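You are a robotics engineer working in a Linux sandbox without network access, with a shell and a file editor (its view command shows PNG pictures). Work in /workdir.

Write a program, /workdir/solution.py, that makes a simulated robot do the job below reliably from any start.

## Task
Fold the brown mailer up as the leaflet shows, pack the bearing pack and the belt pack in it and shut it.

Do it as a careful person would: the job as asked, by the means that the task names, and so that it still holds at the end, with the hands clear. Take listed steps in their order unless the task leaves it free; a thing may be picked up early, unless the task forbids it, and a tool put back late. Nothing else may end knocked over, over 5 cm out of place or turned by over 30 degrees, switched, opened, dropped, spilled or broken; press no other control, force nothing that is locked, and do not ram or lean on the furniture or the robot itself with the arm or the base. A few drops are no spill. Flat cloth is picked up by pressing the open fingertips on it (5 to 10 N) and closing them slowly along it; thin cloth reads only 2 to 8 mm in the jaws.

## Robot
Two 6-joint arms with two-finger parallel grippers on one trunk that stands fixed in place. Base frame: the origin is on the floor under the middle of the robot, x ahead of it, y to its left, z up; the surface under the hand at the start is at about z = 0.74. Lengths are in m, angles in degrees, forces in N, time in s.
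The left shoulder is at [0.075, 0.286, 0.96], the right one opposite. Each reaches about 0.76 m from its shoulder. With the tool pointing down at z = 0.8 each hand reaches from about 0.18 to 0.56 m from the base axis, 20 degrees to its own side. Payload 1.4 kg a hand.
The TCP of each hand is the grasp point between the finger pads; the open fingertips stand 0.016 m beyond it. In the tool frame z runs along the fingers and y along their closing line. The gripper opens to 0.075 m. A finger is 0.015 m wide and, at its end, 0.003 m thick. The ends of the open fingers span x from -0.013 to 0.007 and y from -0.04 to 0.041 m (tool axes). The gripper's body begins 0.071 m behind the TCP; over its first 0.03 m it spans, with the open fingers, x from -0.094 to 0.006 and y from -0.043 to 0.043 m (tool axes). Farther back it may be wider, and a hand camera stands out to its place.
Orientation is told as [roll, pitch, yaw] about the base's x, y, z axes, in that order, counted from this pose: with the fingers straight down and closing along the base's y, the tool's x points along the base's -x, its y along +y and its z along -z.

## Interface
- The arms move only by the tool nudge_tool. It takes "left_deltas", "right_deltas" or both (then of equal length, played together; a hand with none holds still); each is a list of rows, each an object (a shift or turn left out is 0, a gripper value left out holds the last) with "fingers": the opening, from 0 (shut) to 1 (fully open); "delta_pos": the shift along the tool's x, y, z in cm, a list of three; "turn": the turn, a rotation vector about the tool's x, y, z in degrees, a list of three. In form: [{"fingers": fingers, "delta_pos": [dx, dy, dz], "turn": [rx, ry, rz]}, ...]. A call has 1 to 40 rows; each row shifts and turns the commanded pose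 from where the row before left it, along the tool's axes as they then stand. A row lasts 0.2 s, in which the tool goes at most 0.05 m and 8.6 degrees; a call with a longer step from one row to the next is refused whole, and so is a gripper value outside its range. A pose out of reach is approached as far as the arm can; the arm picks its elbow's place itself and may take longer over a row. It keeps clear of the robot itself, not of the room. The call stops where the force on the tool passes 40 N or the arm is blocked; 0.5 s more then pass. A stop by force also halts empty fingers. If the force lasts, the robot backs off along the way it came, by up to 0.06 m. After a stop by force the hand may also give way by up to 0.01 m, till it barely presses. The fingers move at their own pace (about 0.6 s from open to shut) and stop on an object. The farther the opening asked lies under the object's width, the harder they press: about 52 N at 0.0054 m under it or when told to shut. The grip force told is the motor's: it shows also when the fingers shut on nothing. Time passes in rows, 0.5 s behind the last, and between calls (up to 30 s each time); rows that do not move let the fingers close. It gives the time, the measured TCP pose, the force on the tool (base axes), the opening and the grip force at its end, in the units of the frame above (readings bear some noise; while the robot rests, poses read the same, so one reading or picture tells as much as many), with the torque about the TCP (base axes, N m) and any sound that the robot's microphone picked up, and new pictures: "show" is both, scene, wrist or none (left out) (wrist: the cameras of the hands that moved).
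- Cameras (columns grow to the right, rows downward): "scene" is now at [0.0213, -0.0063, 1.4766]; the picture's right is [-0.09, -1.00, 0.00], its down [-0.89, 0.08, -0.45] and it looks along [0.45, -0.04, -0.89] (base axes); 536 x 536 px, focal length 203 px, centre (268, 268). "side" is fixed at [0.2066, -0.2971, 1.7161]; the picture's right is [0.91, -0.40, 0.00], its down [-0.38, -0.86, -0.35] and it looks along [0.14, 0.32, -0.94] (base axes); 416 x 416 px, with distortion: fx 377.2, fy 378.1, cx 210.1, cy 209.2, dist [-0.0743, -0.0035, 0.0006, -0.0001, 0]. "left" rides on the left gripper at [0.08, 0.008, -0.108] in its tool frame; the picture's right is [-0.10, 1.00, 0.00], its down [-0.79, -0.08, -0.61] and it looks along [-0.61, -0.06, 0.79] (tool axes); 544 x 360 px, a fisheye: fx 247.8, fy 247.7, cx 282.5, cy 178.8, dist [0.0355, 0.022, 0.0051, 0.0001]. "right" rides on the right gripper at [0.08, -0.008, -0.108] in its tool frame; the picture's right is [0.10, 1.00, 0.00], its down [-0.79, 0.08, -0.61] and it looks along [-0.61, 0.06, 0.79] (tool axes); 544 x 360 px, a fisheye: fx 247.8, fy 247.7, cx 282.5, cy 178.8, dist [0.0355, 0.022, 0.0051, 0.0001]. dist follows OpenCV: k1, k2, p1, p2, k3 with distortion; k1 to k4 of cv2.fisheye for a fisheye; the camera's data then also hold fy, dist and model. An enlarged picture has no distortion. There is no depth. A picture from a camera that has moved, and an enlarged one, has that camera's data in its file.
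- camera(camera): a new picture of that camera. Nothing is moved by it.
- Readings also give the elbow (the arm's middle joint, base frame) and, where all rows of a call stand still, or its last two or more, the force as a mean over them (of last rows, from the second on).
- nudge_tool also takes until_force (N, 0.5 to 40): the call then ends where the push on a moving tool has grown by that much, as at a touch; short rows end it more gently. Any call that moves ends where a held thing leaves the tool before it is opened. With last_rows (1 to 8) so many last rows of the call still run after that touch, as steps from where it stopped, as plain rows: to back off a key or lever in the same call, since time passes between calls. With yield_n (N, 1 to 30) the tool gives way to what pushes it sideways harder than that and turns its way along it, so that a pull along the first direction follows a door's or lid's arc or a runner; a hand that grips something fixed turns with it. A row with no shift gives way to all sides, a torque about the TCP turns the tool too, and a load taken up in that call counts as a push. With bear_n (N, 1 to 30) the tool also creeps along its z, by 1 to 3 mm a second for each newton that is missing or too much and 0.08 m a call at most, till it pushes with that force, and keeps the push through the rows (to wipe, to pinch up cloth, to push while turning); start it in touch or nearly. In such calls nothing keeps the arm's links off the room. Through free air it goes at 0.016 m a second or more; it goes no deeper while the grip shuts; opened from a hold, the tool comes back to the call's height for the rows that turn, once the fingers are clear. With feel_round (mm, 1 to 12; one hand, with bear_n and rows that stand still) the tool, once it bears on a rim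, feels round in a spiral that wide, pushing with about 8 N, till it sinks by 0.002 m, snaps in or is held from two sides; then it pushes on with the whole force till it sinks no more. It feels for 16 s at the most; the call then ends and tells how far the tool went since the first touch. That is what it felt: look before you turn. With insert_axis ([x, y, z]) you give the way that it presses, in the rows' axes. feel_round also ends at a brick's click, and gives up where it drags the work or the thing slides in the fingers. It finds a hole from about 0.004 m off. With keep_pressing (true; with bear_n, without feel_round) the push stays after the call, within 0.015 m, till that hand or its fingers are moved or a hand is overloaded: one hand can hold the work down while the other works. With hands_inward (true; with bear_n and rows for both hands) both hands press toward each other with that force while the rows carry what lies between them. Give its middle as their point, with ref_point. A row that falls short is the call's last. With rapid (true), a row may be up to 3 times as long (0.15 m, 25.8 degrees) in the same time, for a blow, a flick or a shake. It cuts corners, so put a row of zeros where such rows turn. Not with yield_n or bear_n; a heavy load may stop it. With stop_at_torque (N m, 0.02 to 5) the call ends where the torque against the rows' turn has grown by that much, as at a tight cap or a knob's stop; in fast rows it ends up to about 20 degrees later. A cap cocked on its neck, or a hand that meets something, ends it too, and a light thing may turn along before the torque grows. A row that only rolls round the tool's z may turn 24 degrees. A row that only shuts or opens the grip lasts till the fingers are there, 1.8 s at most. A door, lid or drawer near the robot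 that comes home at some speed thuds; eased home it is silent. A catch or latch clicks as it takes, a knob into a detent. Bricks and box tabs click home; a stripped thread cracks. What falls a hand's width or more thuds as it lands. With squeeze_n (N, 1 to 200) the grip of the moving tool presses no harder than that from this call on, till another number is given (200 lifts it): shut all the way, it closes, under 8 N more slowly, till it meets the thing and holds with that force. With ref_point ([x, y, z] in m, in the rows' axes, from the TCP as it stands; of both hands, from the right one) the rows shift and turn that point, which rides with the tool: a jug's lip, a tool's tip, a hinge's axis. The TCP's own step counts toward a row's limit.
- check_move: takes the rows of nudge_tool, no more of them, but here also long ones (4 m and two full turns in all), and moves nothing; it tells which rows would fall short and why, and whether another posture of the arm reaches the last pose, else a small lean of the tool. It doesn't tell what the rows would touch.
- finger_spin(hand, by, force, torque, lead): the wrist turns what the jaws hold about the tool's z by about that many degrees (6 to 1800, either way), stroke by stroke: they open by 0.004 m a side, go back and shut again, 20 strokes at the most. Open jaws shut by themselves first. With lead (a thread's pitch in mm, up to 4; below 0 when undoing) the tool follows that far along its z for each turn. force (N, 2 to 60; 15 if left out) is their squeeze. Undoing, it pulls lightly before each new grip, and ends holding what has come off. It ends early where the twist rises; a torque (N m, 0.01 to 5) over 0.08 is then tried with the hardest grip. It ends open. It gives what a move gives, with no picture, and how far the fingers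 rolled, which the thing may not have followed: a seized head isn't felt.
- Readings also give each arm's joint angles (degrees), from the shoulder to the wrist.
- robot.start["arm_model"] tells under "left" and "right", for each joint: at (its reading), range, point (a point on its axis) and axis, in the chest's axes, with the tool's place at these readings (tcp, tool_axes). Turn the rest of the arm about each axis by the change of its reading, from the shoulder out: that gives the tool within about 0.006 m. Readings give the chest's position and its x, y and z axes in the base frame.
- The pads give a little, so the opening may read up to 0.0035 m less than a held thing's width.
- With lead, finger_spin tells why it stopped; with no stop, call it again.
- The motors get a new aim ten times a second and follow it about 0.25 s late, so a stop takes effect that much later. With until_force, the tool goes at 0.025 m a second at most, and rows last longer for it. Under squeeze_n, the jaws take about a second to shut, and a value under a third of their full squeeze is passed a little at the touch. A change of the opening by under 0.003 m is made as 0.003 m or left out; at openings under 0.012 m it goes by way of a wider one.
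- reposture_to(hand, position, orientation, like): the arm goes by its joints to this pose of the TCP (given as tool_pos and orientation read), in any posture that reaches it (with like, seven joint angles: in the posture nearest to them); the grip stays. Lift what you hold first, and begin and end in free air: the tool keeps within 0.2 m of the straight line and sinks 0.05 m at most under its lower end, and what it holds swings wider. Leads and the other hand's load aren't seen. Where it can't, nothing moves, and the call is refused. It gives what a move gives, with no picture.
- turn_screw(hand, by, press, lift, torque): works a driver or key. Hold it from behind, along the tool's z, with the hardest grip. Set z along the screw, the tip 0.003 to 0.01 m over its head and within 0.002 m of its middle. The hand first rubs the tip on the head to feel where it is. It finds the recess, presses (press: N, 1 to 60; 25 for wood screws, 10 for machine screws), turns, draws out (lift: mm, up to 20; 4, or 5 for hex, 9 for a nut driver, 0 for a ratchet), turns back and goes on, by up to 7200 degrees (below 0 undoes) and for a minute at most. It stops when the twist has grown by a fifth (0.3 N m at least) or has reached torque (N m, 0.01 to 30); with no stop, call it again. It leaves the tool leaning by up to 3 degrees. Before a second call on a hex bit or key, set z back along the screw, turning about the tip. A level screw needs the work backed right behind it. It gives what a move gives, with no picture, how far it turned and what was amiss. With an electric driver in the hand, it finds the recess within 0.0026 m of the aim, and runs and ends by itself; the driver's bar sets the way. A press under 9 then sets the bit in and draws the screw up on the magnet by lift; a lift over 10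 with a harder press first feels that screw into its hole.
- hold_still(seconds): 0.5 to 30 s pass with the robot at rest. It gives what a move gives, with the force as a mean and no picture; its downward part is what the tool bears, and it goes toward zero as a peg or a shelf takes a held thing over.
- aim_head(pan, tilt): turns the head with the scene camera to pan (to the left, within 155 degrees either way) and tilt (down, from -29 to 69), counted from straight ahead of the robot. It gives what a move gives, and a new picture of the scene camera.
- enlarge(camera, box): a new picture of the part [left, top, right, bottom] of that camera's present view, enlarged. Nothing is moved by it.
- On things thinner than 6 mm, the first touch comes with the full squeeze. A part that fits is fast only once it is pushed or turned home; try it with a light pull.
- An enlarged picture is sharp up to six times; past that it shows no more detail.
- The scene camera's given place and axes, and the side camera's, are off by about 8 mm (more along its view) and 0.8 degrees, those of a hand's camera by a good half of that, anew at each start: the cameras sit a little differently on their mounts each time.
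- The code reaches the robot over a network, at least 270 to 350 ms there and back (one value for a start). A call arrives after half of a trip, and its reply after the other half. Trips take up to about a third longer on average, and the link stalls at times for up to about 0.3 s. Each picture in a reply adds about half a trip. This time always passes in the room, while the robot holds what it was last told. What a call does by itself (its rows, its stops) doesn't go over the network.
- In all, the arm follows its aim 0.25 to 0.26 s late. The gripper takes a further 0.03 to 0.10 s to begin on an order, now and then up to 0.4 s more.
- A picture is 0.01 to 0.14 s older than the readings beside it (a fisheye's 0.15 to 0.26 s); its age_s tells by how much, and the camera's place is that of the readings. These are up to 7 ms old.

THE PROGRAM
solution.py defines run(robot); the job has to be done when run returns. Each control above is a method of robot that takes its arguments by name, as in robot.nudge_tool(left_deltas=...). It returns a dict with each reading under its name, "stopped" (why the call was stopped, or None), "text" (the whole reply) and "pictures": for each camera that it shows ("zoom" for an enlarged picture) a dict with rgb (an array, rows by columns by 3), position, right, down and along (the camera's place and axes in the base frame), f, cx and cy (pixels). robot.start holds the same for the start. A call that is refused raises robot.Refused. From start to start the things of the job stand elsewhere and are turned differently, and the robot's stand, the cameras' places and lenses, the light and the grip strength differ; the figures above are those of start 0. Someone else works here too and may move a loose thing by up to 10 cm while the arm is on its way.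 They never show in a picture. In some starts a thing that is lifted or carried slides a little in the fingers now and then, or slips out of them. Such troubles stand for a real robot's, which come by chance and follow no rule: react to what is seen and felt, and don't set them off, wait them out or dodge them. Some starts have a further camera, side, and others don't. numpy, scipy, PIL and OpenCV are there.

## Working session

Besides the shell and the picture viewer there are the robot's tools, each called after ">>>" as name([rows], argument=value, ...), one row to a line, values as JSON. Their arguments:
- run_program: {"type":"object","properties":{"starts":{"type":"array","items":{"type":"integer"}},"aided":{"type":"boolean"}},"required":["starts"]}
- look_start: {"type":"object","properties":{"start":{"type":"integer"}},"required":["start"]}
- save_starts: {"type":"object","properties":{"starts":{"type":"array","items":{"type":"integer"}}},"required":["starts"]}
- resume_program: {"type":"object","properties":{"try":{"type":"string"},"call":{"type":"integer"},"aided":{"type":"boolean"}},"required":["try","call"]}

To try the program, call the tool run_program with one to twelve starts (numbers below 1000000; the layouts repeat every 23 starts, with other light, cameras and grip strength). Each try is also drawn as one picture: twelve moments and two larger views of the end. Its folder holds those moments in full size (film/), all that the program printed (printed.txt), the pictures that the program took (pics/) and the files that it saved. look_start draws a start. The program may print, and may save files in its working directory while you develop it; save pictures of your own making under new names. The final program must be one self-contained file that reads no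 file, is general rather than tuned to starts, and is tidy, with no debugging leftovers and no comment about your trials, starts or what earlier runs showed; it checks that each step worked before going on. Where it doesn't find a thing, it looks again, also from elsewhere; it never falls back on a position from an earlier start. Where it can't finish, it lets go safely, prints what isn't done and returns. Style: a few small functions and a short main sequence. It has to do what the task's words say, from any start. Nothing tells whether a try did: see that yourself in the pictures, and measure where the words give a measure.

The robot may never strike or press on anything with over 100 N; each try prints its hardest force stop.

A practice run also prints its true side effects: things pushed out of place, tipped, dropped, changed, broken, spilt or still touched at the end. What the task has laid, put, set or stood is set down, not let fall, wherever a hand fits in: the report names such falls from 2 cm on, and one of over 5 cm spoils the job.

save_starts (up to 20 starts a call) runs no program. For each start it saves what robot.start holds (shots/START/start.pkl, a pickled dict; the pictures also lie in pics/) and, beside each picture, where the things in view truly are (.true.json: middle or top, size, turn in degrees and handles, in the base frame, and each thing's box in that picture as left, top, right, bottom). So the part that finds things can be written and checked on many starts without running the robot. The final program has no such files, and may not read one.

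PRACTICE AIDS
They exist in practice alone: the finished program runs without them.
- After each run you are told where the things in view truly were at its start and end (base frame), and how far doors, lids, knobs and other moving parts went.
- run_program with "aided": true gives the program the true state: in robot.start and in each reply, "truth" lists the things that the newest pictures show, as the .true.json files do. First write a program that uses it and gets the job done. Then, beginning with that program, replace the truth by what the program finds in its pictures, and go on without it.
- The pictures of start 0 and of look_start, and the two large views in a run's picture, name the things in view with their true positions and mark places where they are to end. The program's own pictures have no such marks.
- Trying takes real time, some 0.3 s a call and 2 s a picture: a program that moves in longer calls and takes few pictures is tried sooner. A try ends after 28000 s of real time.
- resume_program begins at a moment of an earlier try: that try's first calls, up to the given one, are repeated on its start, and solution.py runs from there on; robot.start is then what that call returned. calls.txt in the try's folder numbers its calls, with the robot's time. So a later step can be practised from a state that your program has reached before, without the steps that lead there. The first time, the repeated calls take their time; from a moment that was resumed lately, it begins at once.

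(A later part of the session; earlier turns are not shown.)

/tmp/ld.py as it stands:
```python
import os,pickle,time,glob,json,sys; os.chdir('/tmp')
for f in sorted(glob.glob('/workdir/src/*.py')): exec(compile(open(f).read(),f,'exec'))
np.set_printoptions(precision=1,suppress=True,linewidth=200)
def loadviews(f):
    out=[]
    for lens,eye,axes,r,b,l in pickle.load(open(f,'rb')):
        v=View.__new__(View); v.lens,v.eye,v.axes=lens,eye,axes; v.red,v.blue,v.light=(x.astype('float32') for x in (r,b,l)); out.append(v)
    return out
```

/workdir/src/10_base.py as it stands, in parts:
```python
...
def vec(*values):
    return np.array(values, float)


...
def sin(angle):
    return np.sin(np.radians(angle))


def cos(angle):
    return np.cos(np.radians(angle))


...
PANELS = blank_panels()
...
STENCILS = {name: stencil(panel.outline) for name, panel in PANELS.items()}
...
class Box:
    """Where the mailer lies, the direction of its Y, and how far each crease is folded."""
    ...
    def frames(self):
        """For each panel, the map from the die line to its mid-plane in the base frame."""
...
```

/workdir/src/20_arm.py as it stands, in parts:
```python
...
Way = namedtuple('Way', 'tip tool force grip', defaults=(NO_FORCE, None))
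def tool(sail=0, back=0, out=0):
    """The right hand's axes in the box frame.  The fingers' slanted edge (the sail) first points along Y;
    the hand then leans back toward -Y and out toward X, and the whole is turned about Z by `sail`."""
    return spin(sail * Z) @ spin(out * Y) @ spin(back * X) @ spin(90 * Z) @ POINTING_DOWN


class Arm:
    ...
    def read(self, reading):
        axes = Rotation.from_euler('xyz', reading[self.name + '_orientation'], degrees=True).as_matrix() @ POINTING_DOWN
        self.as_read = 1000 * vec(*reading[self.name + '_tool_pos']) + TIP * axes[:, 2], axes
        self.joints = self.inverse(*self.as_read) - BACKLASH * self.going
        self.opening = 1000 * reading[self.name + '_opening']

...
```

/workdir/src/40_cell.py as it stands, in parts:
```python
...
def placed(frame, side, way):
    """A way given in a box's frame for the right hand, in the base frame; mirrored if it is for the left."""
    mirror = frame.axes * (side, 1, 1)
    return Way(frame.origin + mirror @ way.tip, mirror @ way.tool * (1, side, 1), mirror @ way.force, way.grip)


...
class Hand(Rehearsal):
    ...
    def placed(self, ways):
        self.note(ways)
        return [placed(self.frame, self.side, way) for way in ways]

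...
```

View /tmp/a.png

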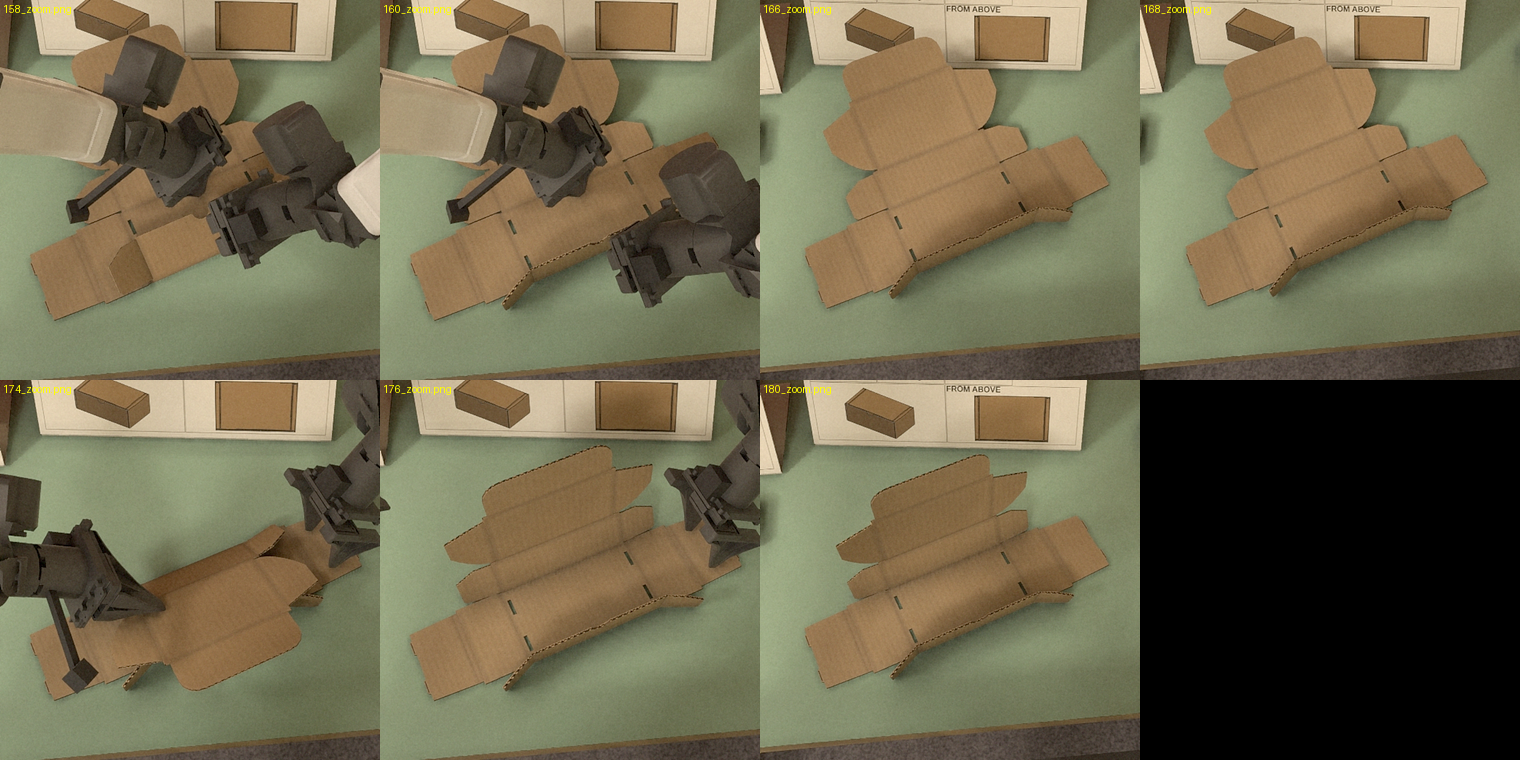

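```bash
cd /workdir
cat > dev/clr.py <<'EOF'
exec(open('/tmp/ld.py').read())
from scipy.spatial import cKDTree, ConvexHull
def hullpts(P,sp=3):
    P=np.array(P,float); out=[]
    for s in ConvexHull(P).simplices:
        a,b,c=P[s]; n=int(max(np.linalg.norm(a-b),np.linalg.norm(a-c),np.linalg.norm(b-c))/sp)+1
        out+=[a+(b-a)*i/n+(c-a)*j/n for i in range(n+1) for j in range(n+1-i)]
    return np.unique(np.round(np.array(out)/2)*2,axis=0)
def boxp(x,y,z): return [(a,b,c) for a in x for b in y for c in z]
LV=[(0,-6,2),(12,-15,3),(27,-28,5),(45,-45,13),(58,-65,20),(68,-94,25),(86,-94,37)]
def lev(d,xs,t): return [(6,0,-d),(xs,0,-d),(6,t*.6,-d),(max(xs/2,-25),t,-d),(xs,min(t,3+max(d-50,0)),-d)]
FING=np.vstack([hullpts(lev(*a)+lev(*b),2.5) for a,b in zip(LV,LV[1:])])
BODY={'base':hullpts(boxp((-90,6),(-57,57),(-86,-112)),4),'cam':np.vstack([hullpts(boxp((72,104),(-22,14),(-110,-145)),4),hullpts(boxp((6,90),(-8,4),(-118,-128)),4)]),
 'wrist':hullpts([(-44+33*cos(a),33*sin(a),z) for a in range(0,360,45) for z in (-112,-215)],5)}
def parts(way,grip):
    f=np.vstack([FING+(0,grip/2,0),(FING+(0,grip/2,0))*(1,-1,1)])
    P={'tip':f[f[:,2]>-13],'finger':f[(f[:,2]<=-13)&(f[:,2]>-50)],'sail':f[f[:,2]<=-50],**BODY}
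    return {k:way.tip+v@way.tool.T for k,v in P.items()}
PP={n:np.c_[(np.argwhere(STENCILS[n][::4,::4])[:,::-1]*4-600)/2.,np.zeros(STENCILS[n][::4,::4].sum())] for n in PANELS}
B0=Box((0,0,0),90)
def nm(k): return k if isinstance(k,str) else k[0].replace(' ear','E')+'RL'[k[1]<0]
def clr(way,folds,side=1,grip=None,other=None,lim=7):
    g=way.grip if grip is None else grip; P=parts(placed(B0,side,way),g or 0); out=[]
    for n,(ax,o) in Box((0,0,0),90,folds).frames().items():
        T=cKDTree(PP[n]@ax.T+o)
        for k,p in P.items():
            d,i=T.query(p,distance_upper_bound=lim+1.5); j=d.argmin()
            if d[j]<lim+1.5: out.append(f'{k}-{nm(n)} {d[j]-1.5:.0f}')
    for k,p in P.items():
        if k not in('tip','finger') and p[:,2].min()<18: out.append(f'{k}-TABLE {p[:,2].min():.0f}')
    if other is not None:
        Q=np.vstack(list(parts(placed(B0,-side,other),other.grip or 0).values())); d=cKDTree(Q).query(np.vstack(list(P.values())),distance_upper_bound=40)[0].min()
        if d<40: out.append(f'HANDS {d:.0f}')
    return ', '.join(out)
def both(kind,v): return {(kind,1):v,(kind,-1):v}
EOF
cat > /tmp/c1.py <<'EOF'
exec(open('/workdir/dev/clr.py').read())
F={'front':90,'back':79,'lid':16,**both('front ear',-20),**both('back ear',-5)}
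H=Way(vec(50,-52.5,26),tool(90,30),grip=3)
print('holder',clr(H,F,-1), '|', clr(H._replace(grip=40),{**F,'front':76},-1))
def ear(end,wall,angle,axes,r=33,h=22,gap=4):
    fr=Box((0,0,0),90,{'front':wall,'back':wall,('front ear',1):angle,('back ear',1):angle}).frames()[('front ear' if end<0 else 'back ear',1)]
    return Way(fr[1]+fr[0]@vec(85+r,end*(52.5+h),-gap),axes,grip=0)
for name,ax in (('0,10,45',tool(0,10,45)),):
  for a in (-20,20,60,90,120,150):
    w=ear(-1,90,a,ax); print('front',name,a,w.tip,clr(w,{**F,('front ear',1):a},other=H))
F[('front ear',1)]=80
for name,ax in (('0,35,45',lambda a:tool(0,np.interp(a,(10,70),(10,35)),45)),('90,35,-28',lambda a:tool(90,35,np.interp(a,(0,80),(0,-30))))):
  for a in (-5,20,45,70,90,120,150):
    w=ear(1,79,a,ax(a)); print('back',name,a,w.tip,clr(w,{**F,('back ear',1):a},other=H))
EOF
python3 /tmp/c1.py
```

```text
holder tip-front 0, finger-front 0, sail-front 6 | finger-front 5
front 0,10,45 -20 [114.6 -67.5  23.5] tip-frontER -1, finger-frontER -1
front 0,10,45 20 [117.4 -45.   23.5] tip-frontER -1, finger-frontER -1
front 0,10,45 60 [105.  -25.9  23.5] tip-frontER -0, finger-frontER 4
front 0,10,45 90 [ 89.  -19.5  23.5] tip-frontER 1, sail-wingR 5, base-wingR 1
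front 0,10,45 120 [ 72.  -21.9  23.5] tip-frontER -1, finger-frontER 5, sail-wingR -0, base-wingR 4
front 0,10,45 150 [ 58.4 -32.5  23.5] finger-front 5, sail-front 6, tip-frontER -1, finger-frontER -0
back 0,35,45 -5 [117.5  63.4  21.8] tip-backER -1, finger-backER -1
back 0,35,45 20 [117.4  49.3  24.5] tip-backER -1, finger-backER -1
back 0,35,45 45 [111.2  36.6  27. ] tip-backER -1, finger-backER -1
back 0,35,45 70 [100.   27.6  28.8] tip-backER -1, finger-backER 2
back 0,35,45 90 [89.  24.3 29.4] tip-backER -1, finger-backER 7
back 0,35,45 120 [72.  26.7 28.9] tip-backER 1, sail-wingR 1
back 0,35,45 150 [58.4 37.1 26.9] tip-backER -0, finger-backER 7, sail-wingR -1, base-wingR -1
back 90,35,-28 -5 [117.5  63.4  21.8] sail-lid 2, tip-backER -1, finger-backER -1, finger-wingR -1, sail-wingR -1, base-wingR -1
back 90,35,-28 20 [117.4  49.3  24.5] sail-lid 2, tip-backER -1, finger-backER -1, finger-wingR 7, sail-wingR -1, base-wingR -0
back 90,35,-28 45 [111.2  36.6  27. ] tip-backER -1, finger-backER -1, base-wingR -1
back 90,35,-28 70 [100.   27.6  28.8] tip-backER -1, finger-backER -1
back 90,35,-28 90 [89.  24.3 29.4] tip-backER -1, finger-backER -1
back 90,35,-28 120 [72.  26.7 28.9] tip-backER -1, finger-backER 3, HANDS 37
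back 90,35,-28 150 [58.4 37.1 26.9] tip-backER 1, base-wingR 5, HANDS 27
```

```bash
cd /workdir; wc -l src/*.py dev/*.py
```

```text
  165 src/10_base.py
  157 src/20_arm.py
  197 src/30_vision.py
  168 src/40_cell.py
  127 src/45_table.py
   84 src/47_plan.py
   58 src/50_setup.py
   97 src/60_fold.py
   94 src/70_packs.py
   18 src/80_jobs.py
   35 dev/clr.py
   24 dev/common.py
   21 dev/e1.py
   24 dev/e2.py
   21 dev/e3.py
   16 dev/e4.py
   64 dev/hook.py
   29 dev/kin.py
   98 dev/lib0.py
   90 dev/lib1.py
   29 dev/mk.py
   28 dev/model.py
   16 dev/sheet.py
    3 dev/x.py
 1663 total
```

```bash
cd /workdir; cat src/10_base.py src/20_arm.py
```

```text
"""Folds the brown mailer as its leaflet shows, packs the two packs and shuts the lid.

Lengths are in mm, angles in degrees, forces in N.  The box frame has its origin on the table under the
middle of the box's floor, X to the box's right, Y toward its lid and Z up.  A side is +1 (right) or -1 (left).
"""
import copy
import re
from collections import namedtuple

import cv2
import numpy as np
from scipy.ndimage import map_coordinates
from scipy.optimize import least_squares
from scipy.spatial.transform import Rotation

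X, Y, Z = np.eye(3)
RIGHT, LEFT = 1, -1
SIDES = (RIGHT, LEFT)


class Failed(Exception):
    """A step that could not be done."""


def vec(*values):
    return np.array(values, float)


def unit(v):
    return v / np.maximum(np.linalg.norm(v, axis=-1, keepdims=True), 1e-9)


def dot(a, b):
    return (a * b).sum(-1)


def spin(rotation_vector):
    return cv2.Rodrigues(np.radians(np.asarray(rotation_vector, float)))[0]


def spin_of(matrix):
    return Rotation.from_matrix(matrix).as_rotvec(degrees=True)


def sin(angle):
    return np.sin(np.radians(angle))


def cos(angle):
    return np.cos(np.radians(angle))


def bearing(x, y):
    return np.degrees(np.arctan2(y, x))


def wrap(angle):
    return (angle + 180) % 360 - 180


# ---------------------------------------------------------------- the mailer

CARD = 3.0
Panel = namedtuple('Panel', 'parent hinge axis outline')


def blank_panels():
    """The die line.  A panel is named by its kind, and by its side too if it comes in a pair."""
    def whole(half):
        return np.array(half + [(-x, y) for x, y in half[::-1]], float)

    def strip(x0, y0, x1, y1):
        return [(x0, -y0), (x1, -y1), (x1, y1), (x0, y0)]

    ear = [(85, 54.5), (129.5, 55), (133.4, 58.5), (133, 90.6), (110, 106.5), (85, 107.5)]
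    wing = [(77, 113), (82, 113), (89, 116), (103, 126), (115.5, 140), (125.8, 156), (125.7, 188.5), (77, 205.7)]
    inner = [(153.1, 49.5), (208, 46.5), (208, 37), (210.6, 35.5), (210.6, 18.5), (208, 17)]
    panels = {
        'floor': Panel(None, 0 * X, X, whole([(88.2, -52.5), (88.2, 52.5)])),
        'front': Panel('floor', -52.5 * Y, -X, whole([(85, -52.5), (85, -110), (10.5, -110), (7.5, -102.5), (1, -99.5)])),
        'back': Panel('floor', 52.5 * Y, X, whole([(85, 52.5), (85, 110.5)])),
        'lid': Panel('back', 110.5 * Y, X, whole([(77, 110.5), (77, 212.2)])),
        'tuck': Panel('lid', 212.2 * Y, X, whole([(72.5, 212.2), (72.5, 243), (70, 253), (62, 262), (52, 264.5)]))}
    for side in SIDES:
        for kind, parent, hinge, outline in (
                ('front ear', 'front', 85, [(x, -y) for x, y in ear]),
                ('back ear', 'back', 85, ear),
                ('wing', 'lid', 77, wing),
                ('outer', 'floor', 88.2, strip(88.2, 53.5, 146.3, 53.5)),
                ('rim', ('outer', side), 146.3, strip(146.3, 49.5, 153.1, 49.5)),
                ('inner', ('rim', side), 153.1, inner + [(x, -y) for x, y in inner[::-1]])):
            panels[kind, side] = Panel(parent, side * hinge * X, -side * Y, np.array(outline) * (side, 1.0))
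    return panels


def border(outline, spacing=4):
    """Points along an outline and the outward normal at each."""
    turning = np.sign(cv2.contourArea(outline.astype('float32'), True))
    points, normals = [], []
    for a, b in zip(outline, np.roll(outline, -1, 0)):
        count = int(np.linalg.norm(b - a) / spacing)
        points += [[*(a + (b - a) * (i + 0.5) / count), 0] for i in range(count)]
        normals += [turning * unit(vec(b[1] - a[1], a[0] - b[0], 0))] * count
    return np.array(points), np.array(normals)


def stencil(outline):
    mask = np.zeros((1200, 1200), 'uint8')
    return cv2.fillPoly(mask, [np.round(outline * 2 + 600).astype('int32')], 1).astype(bool)


PANELS = blank_panels()
BORDERS = {name: border(panel.outline) for name, panel in PANELS.items()}
STENCILS = {name: stencil(panel.outline) for name, panel in PANELS.items()}
MIDDLE = vec(0, 45, 0)          # the flat blank's centre of mass


class Box:
    """Where the mailer lies, the direction of its Y, and how far each crease is folded."""

    def __init__(self, origin, heading, folds=None):
        self.origin, self.heading, self.folds = np.array(origin, float), heading, dict(folds or {})
        self.axes = spin((heading - 90) * Z)

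    def point(self, local):
        return self.origin + np.asarray(local) @ self.axes.T

    def local(self, point):
        return (np.asarray(point) - self.origin) @ self.axes

    def changed(self, shift=(0, 0, 0), folds=None):
        """A copy, shifted by x, y and a turn, with some folds replaced."""
        return Box(self.origin + (*shift[:2], 0), self.heading + shift[2], {**self.folds, **(folds or {})})

    def frames(self):
        """For each panel, the map from the die line to its mid-plane in the base frame."""
        frames = {None: (self.axes, self.origin + CARD / 2 * Z)}
        for name, panel in PANELS.items():
            axes, origin = frames[panel.parent]
            fold = spin(panel.axis * self.folds.get(name, 0))
            frames[name] = axes @ fold, origin + axes @ (panel.hinge - fold @ panel.hinge)
        del frames[None]
        return frames

    def edges(self):
        """Points on all panels' borders, their outward normals and their panels' normals."""
        parts = [(BORDERS[name][0] @ axes.T + origin, BORDERS[name][1] @ axes.T, np.tile(axes[:, 2], (len(BORDERS[name][0]), 1)))
                 for name, (axes, origin) in self.frames().items()]
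        return [np.vstack(part) for part in zip(*parts)]

    def middle(self):
        """About where the centre of mass lies, in the box frame."""
        return MIDDLE * (1 + 2 * cos(self.folds.get('back', 0))) / 3

    def first_hit(self, eye, points):
        """At what share of the way from the eye to each point the card is met (inf for never)."""
        nearest = np.full(len(points), np.inf)
        for name, (axes, origin) in self.frames().items():
            start, rays = (eye - origin) @ axes, (points - eye) @ axes
            share = -start[2] / (rays[:, 2] + 1e-9)
            u, v = np.clip((start[:2] + rays[:, :2] * share[:, None]) * 2 + 600.5, 0, 1199).astype(int).T
            nearest = np.where(STENCILS[name][v, u] & (share > 0), np.minimum(nearest, share), nearest)
        return nearest


# ---------------------------------------------------------------- the arms

LIMITS = vec([-148, 173], [-88, 118], [2, 175], [-88, 88], [2, 178], [-118, 118])
UPPER_ARM, FOREARM, FOREARM_BEND, WRIST, HAND, HAND_OFFSET, TIP = 264, 252.3, 13.76, 74, 182.3, 44, 16
MOTOR_GIVE = np.degrees(0.001 / vec(60, 60, 50, 10, 10, 10))    # degrees per N mm; this shows in the readings
WRIST_GIVE = vec(0, 0, 0, 0.0012, 0.0012, 0.0012)               # degrees per N mm; this does not
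FRICTION_LAG = vec(0.28, 0.3, 0.28, 0.7, 0.75, 0.75)            # by which an unloaded joint trails its command
LOAD_FRICTION = 0.12
WEIGHTS = vec(0, 26, 20, 9.8, 9.8, 9.8)                         # what each joint carries, reckoned at the hand
BACKLASH = 0.1
TRUNK_FRONT = 170
POINTING_DOWN = np.diag([-1.0, 1.0, -1.0])
NO_FORCE = np.zeros(3)
Way = namedtuple('Way', 'tip tool force grip', defaults=(NO_FORCE, None))


def tool(sail=0, back=0, out=0):
    """The right hand's axes in the box frame.  The fingers' slanted edge (the sail) first points along Y;
    the hand then leans back toward -Y and out toward X, and the whole is turned about Z by `sail`."""
    return spin(sail * Z) @ spin(out * Y) @ spin(back * X) @ spin(90 * Z) @ POINTING_DOWN


class Arm:
    """Kinematics of one arm, with its errors of build, and the pose that it was last told."""

    def __init__(self, side):
        self.side, self.name = side, 'right' if side == RIGHT else 'left'
        self.shoulder = vec(60, -300 * side, 960)
        self.errors = np.zeros((6, 3))      # six joint zeros, base shift and turn, camera shift and turn
        self.friction, self.going = FRICTION_LAG.copy(), np.zeros(6)
        self.as_read = self.joints = self.opening = self.command = self.aim = self.turning_point = None

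    def forward(self, q):
        """The fingertips' nominal place, the tool's axes, and the joints' levers for a force at a point."""
        out = vec(cos(q[0]), self.side * sin(q[0]), 0)
        across, pitch = np.cross(Z, out), q[1] + q[2] + q[3]

        def link(angle):
            return sin(angle) * out + cos(angle) * Z

        upper = self.shoulder + 20 * out
        elbow = upper + UPPER_ARM * link(q[1])
        fore = elbow + FOREARM * link(q[1] + q[2] - FOREARM_BEND)
        wrist = fore + WRIST * link(pitch)
        yaw_axis = self.side * link(pitch + 90)
        axes = spin(yaw_axis * (q[4] - 90)) @ np.c_[link(pitch + 90), across, link(pitch)]
        axes = axes @ spin(self.side * q[5] * Z)
        tip = wrist + HAND * axes[:, 2] + HAND_OFFSET * axes[:, 0]
        joint_axes = [self.side * Z, across, across, across, yaw_axis, self.side * axes[:, 2]]
        return tip, axes, lambda point: np.cross(joint_axes, point - np.array([self.shoulder, upper, elbow, fore, wrist, wrist]))

    def inverse(self, tip, axes):
        """The joint angles for a pose, or for an array of poses."""
        tool_x, tool_y, tool_z = np.moveaxis(axes, -1, 0)
        wrist = tip - HAND * tool_z - HAND_OFFSET * tool_x - self.shoulder
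        out = unit(wrist * (1, 1, 0))
        pitch = bearing(tool_z[..., 2], dot(tool_z, out)) % 360
        yaw = np.degrees(np.arcsin(np.clip(dot(tool_z, np.cross(Z, out)), -1, 1)))
        unrolled = cos(pitch)[..., None] * out - sin(pitch)[..., None] * Z
        roll = bearing(dot(unrolled, tool_x), -dot(unrolled, tool_y))
        r, z = dot(wrist, out) - 20 - WRIST * sin(pitch), wrist[..., 2] - WRIST * cos(pitch)
        elbow = np.degrees(np.arccos(np.clip((r * r + z * z - UPPER_ARM ** 2 - FOREARM ** 2) / (2 * UPPER_ARM * FOREARM), -1, 1)))
        lift = bearing(z, r) - bearing(UPPER_ARM + FOREARM * cos(elbow), FOREARM * sin(elbow))
        elbow += FOREARM_BEND
        return np.stack([self.side * bearing(out[..., 0], out[..., 1]), lift, elbow, pitch - lift - elbow,
                         90 - self.side * yaw, self.side * roll], -1)

    def torques(self, q, force=NO_FORCE):
        """The joints' torques from the arm's weight, and for a push of the fingertips."""
        tip, axes, levers = self.forward(q)
        return -WEIGHTS * levers(tip - axes @ vec(35, 0, 140))[:, 2], levers(tip) @ force

    def sag(self, q):
        return WRIST_GIVE * self.torques(q)[0]

    def lag(self, q, force=NO_FORCE):
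        weight, push = self.torques(q, force)
        return self.friction + LOAD_FRICTION * MOTOR_GIVE * abs(weight - push)

    def pose(self, q=None, errors=None):
        """Where the fingertips and the tool truly are at these joint readings."""
        q, errors = self.joints if q is None else q, self.errors if errors is None else errors
        tip, axes, _ = self.forward(q + errors[:2].ravel() + self.sag(q))
        tilt = spin(errors[3])
        return self.shoulder + errors[2] + tilt @ (tip - self.shoulder), tilt @ axes

    def solve(self, way):
        tilt = spin(-self.errors[3])
        q = self.inverse(self.shoulder + tilt @ (way.tip - self.shoulder - self.errors[2]), tilt @ way.tool)
        return q - self.errors[:2].ravel() - self.sag(q)

    def outline(self, way, q):
        """Outermost points of the hand, its camera and the wrist."""
        width = 37 + (self.opening if way.grip is None else way.grip) / 2
        points = [way.tip + way.tool @ vec(*point) for point in (
            (0, 0, 0), (-81, width, -86), (-81, -width, -86), (6, width, -86), (6, -width, -86), (100, 0, -128), (-HAND_OFFSET, 0, -HAND))]
        pitch = q[..., 1:4].sum(-1, keepdims=True)
        return np.array(points + [points[-1] - WRIST * (sin(pitch) * unit((points[-1] - self.shoulder) * (1, 1, 0)) + cos(pitch) * Z)])

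    def margin(self, way):
        """How many degrees the joints have to spare at a pose.  A nearly straight elbow and the trunk count as limits."""
        q = self.inverse(way.tip, way.tool)
        x, _, z = np.moveaxis(self.outline(way, q), -1, 0)
        trunk = np.minimum(np.min(x[:-2] + 0.75 * np.maximum(z[:-2] - 860, 0), 0), np.min(x[-2:] + 0.4 * np.maximum(z[-2:] - 910, 0), 0))
        return np.min([np.minimum(q - LIMITS[:, 0], LIMITS[:, 1] - q).min(-1), (q[..., 2] - FOREARM_BEND - 12) / 2, (trunk - TRUNK_FRONT) / 3], 0)

    def read(self, reading):
        axes = Rotation.from_euler('xyz', reading[self.name + '_orientation'], degrees=True).as_matrix() @ POINTING_DOWN
        self.as_read = 1000 * vec(*reading[self.name + '_tool_pos']) + TIP * axes[:, 2], axes
        self.joints = self.inverse(*self.as_read) - BACKLASH * self.going
        self.opening = 1000 * reading[self.name + '_opening']

    def steps(self, ways, pace):
        """The poses, one for each row, on straight lines through the ways."""
        steps, last = [], self.aim
        for way in ways:
            turn, swing = spin_of(last.tool.T @ way.tool), abs(self.inverse(*way[:2]) - self.inverse(*last[:2]))[:5].max()
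            count = int(np.ceil(max(max(np.linalg.norm(way.tip - last.tip), 4.5 * swing) / pace, np.linalg.norm(turn) / 7,
                                    np.linalg.norm(way.force - last.force) / 4, 1)))
            steps += [Way(last.tip + (way.tip - last.tip) * share, last.tool @ spin(turn * share),
                          last.force + (way.force - last.force) * share, way.grip)
                      for share in np.arange(1, count + 1) / count]
            last = way
        return steps

    def glide(self, way):
        """The poses, one for each row, on a straight line in joint space."""
        start, end = self.solve(self.aim), self.solve(way)
        poses = [self.pose(start + (end - start) * share) for share in np.linspace(0, 1, 9)]
        count = 1 + int(8 * max(max(np.linalg.norm(b[0] - a[0]) / 44, np.linalg.norm(spin_of(a[1].T @ b[1])) / 7.8)
                                for a, b in zip(poses, poses[1:])))
        return [Way(*self.pose(start + (end - start) * i / count), grip=way.grip) for i in range(1, count)] + [way]

    def rows(self, steps):
        """Rows for the steps, each with the state after it.  The command leads each joint by its friction
        and by what the soft joint gives under the step's force."""
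        rows, (point, axes), going, turning_point = [], self.command, self.going, self.turning_point
        for step in steps:
            q = self.solve(step)
            moving = (abs(q - turning_point) > 0.3) | ((q - turning_point) * going > 0)
            going, turning_point = np.where(moving, np.sign(q - turning_point), going), np.where(moving, q, turning_point)
            told = q + going * self.lag(q, step.force) + (MOTOR_GIVE + WRIST_GIVE) * self.torques(q, step.force)[1]
            tip, new_axes, _ = self.forward(np.clip(told, LIMITS[:, 0] + 1, LIMITS[:, 1] - 1))
            shift, turn = (tip - TIP * new_axes[:, 2] - point) @ axes, spin_of(axes.T @ new_axes)
            share = 1 / max(1, np.linalg.norm(shift) / 49, np.linalg.norm(turn) / 8.5)
            point, axes = point + axes @ shift * share, axes @ spin(turn * share)
            row = {'delta_pos': list(shift * share / 10), 'turn': list(turn * share)}
            rows.append((row if step.grip is None else {**row, 'fingers': step.grip / 75}, ((point, axes), step, going, turning_point)))
        return rows

    def learn_lag(self, travel):
        """After a move through free air, notes how far the joints that moved have stayed behind."""
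        point, axes = self.command
        behind = self.inverse(point + TIP * axes[:, 2], axes) - self.joints
        self.friction += 0.3 * np.clip(behind * self.going - self.lag(self.joints), -0.5, 0.5) * (travel * self.going > 1.5)
```

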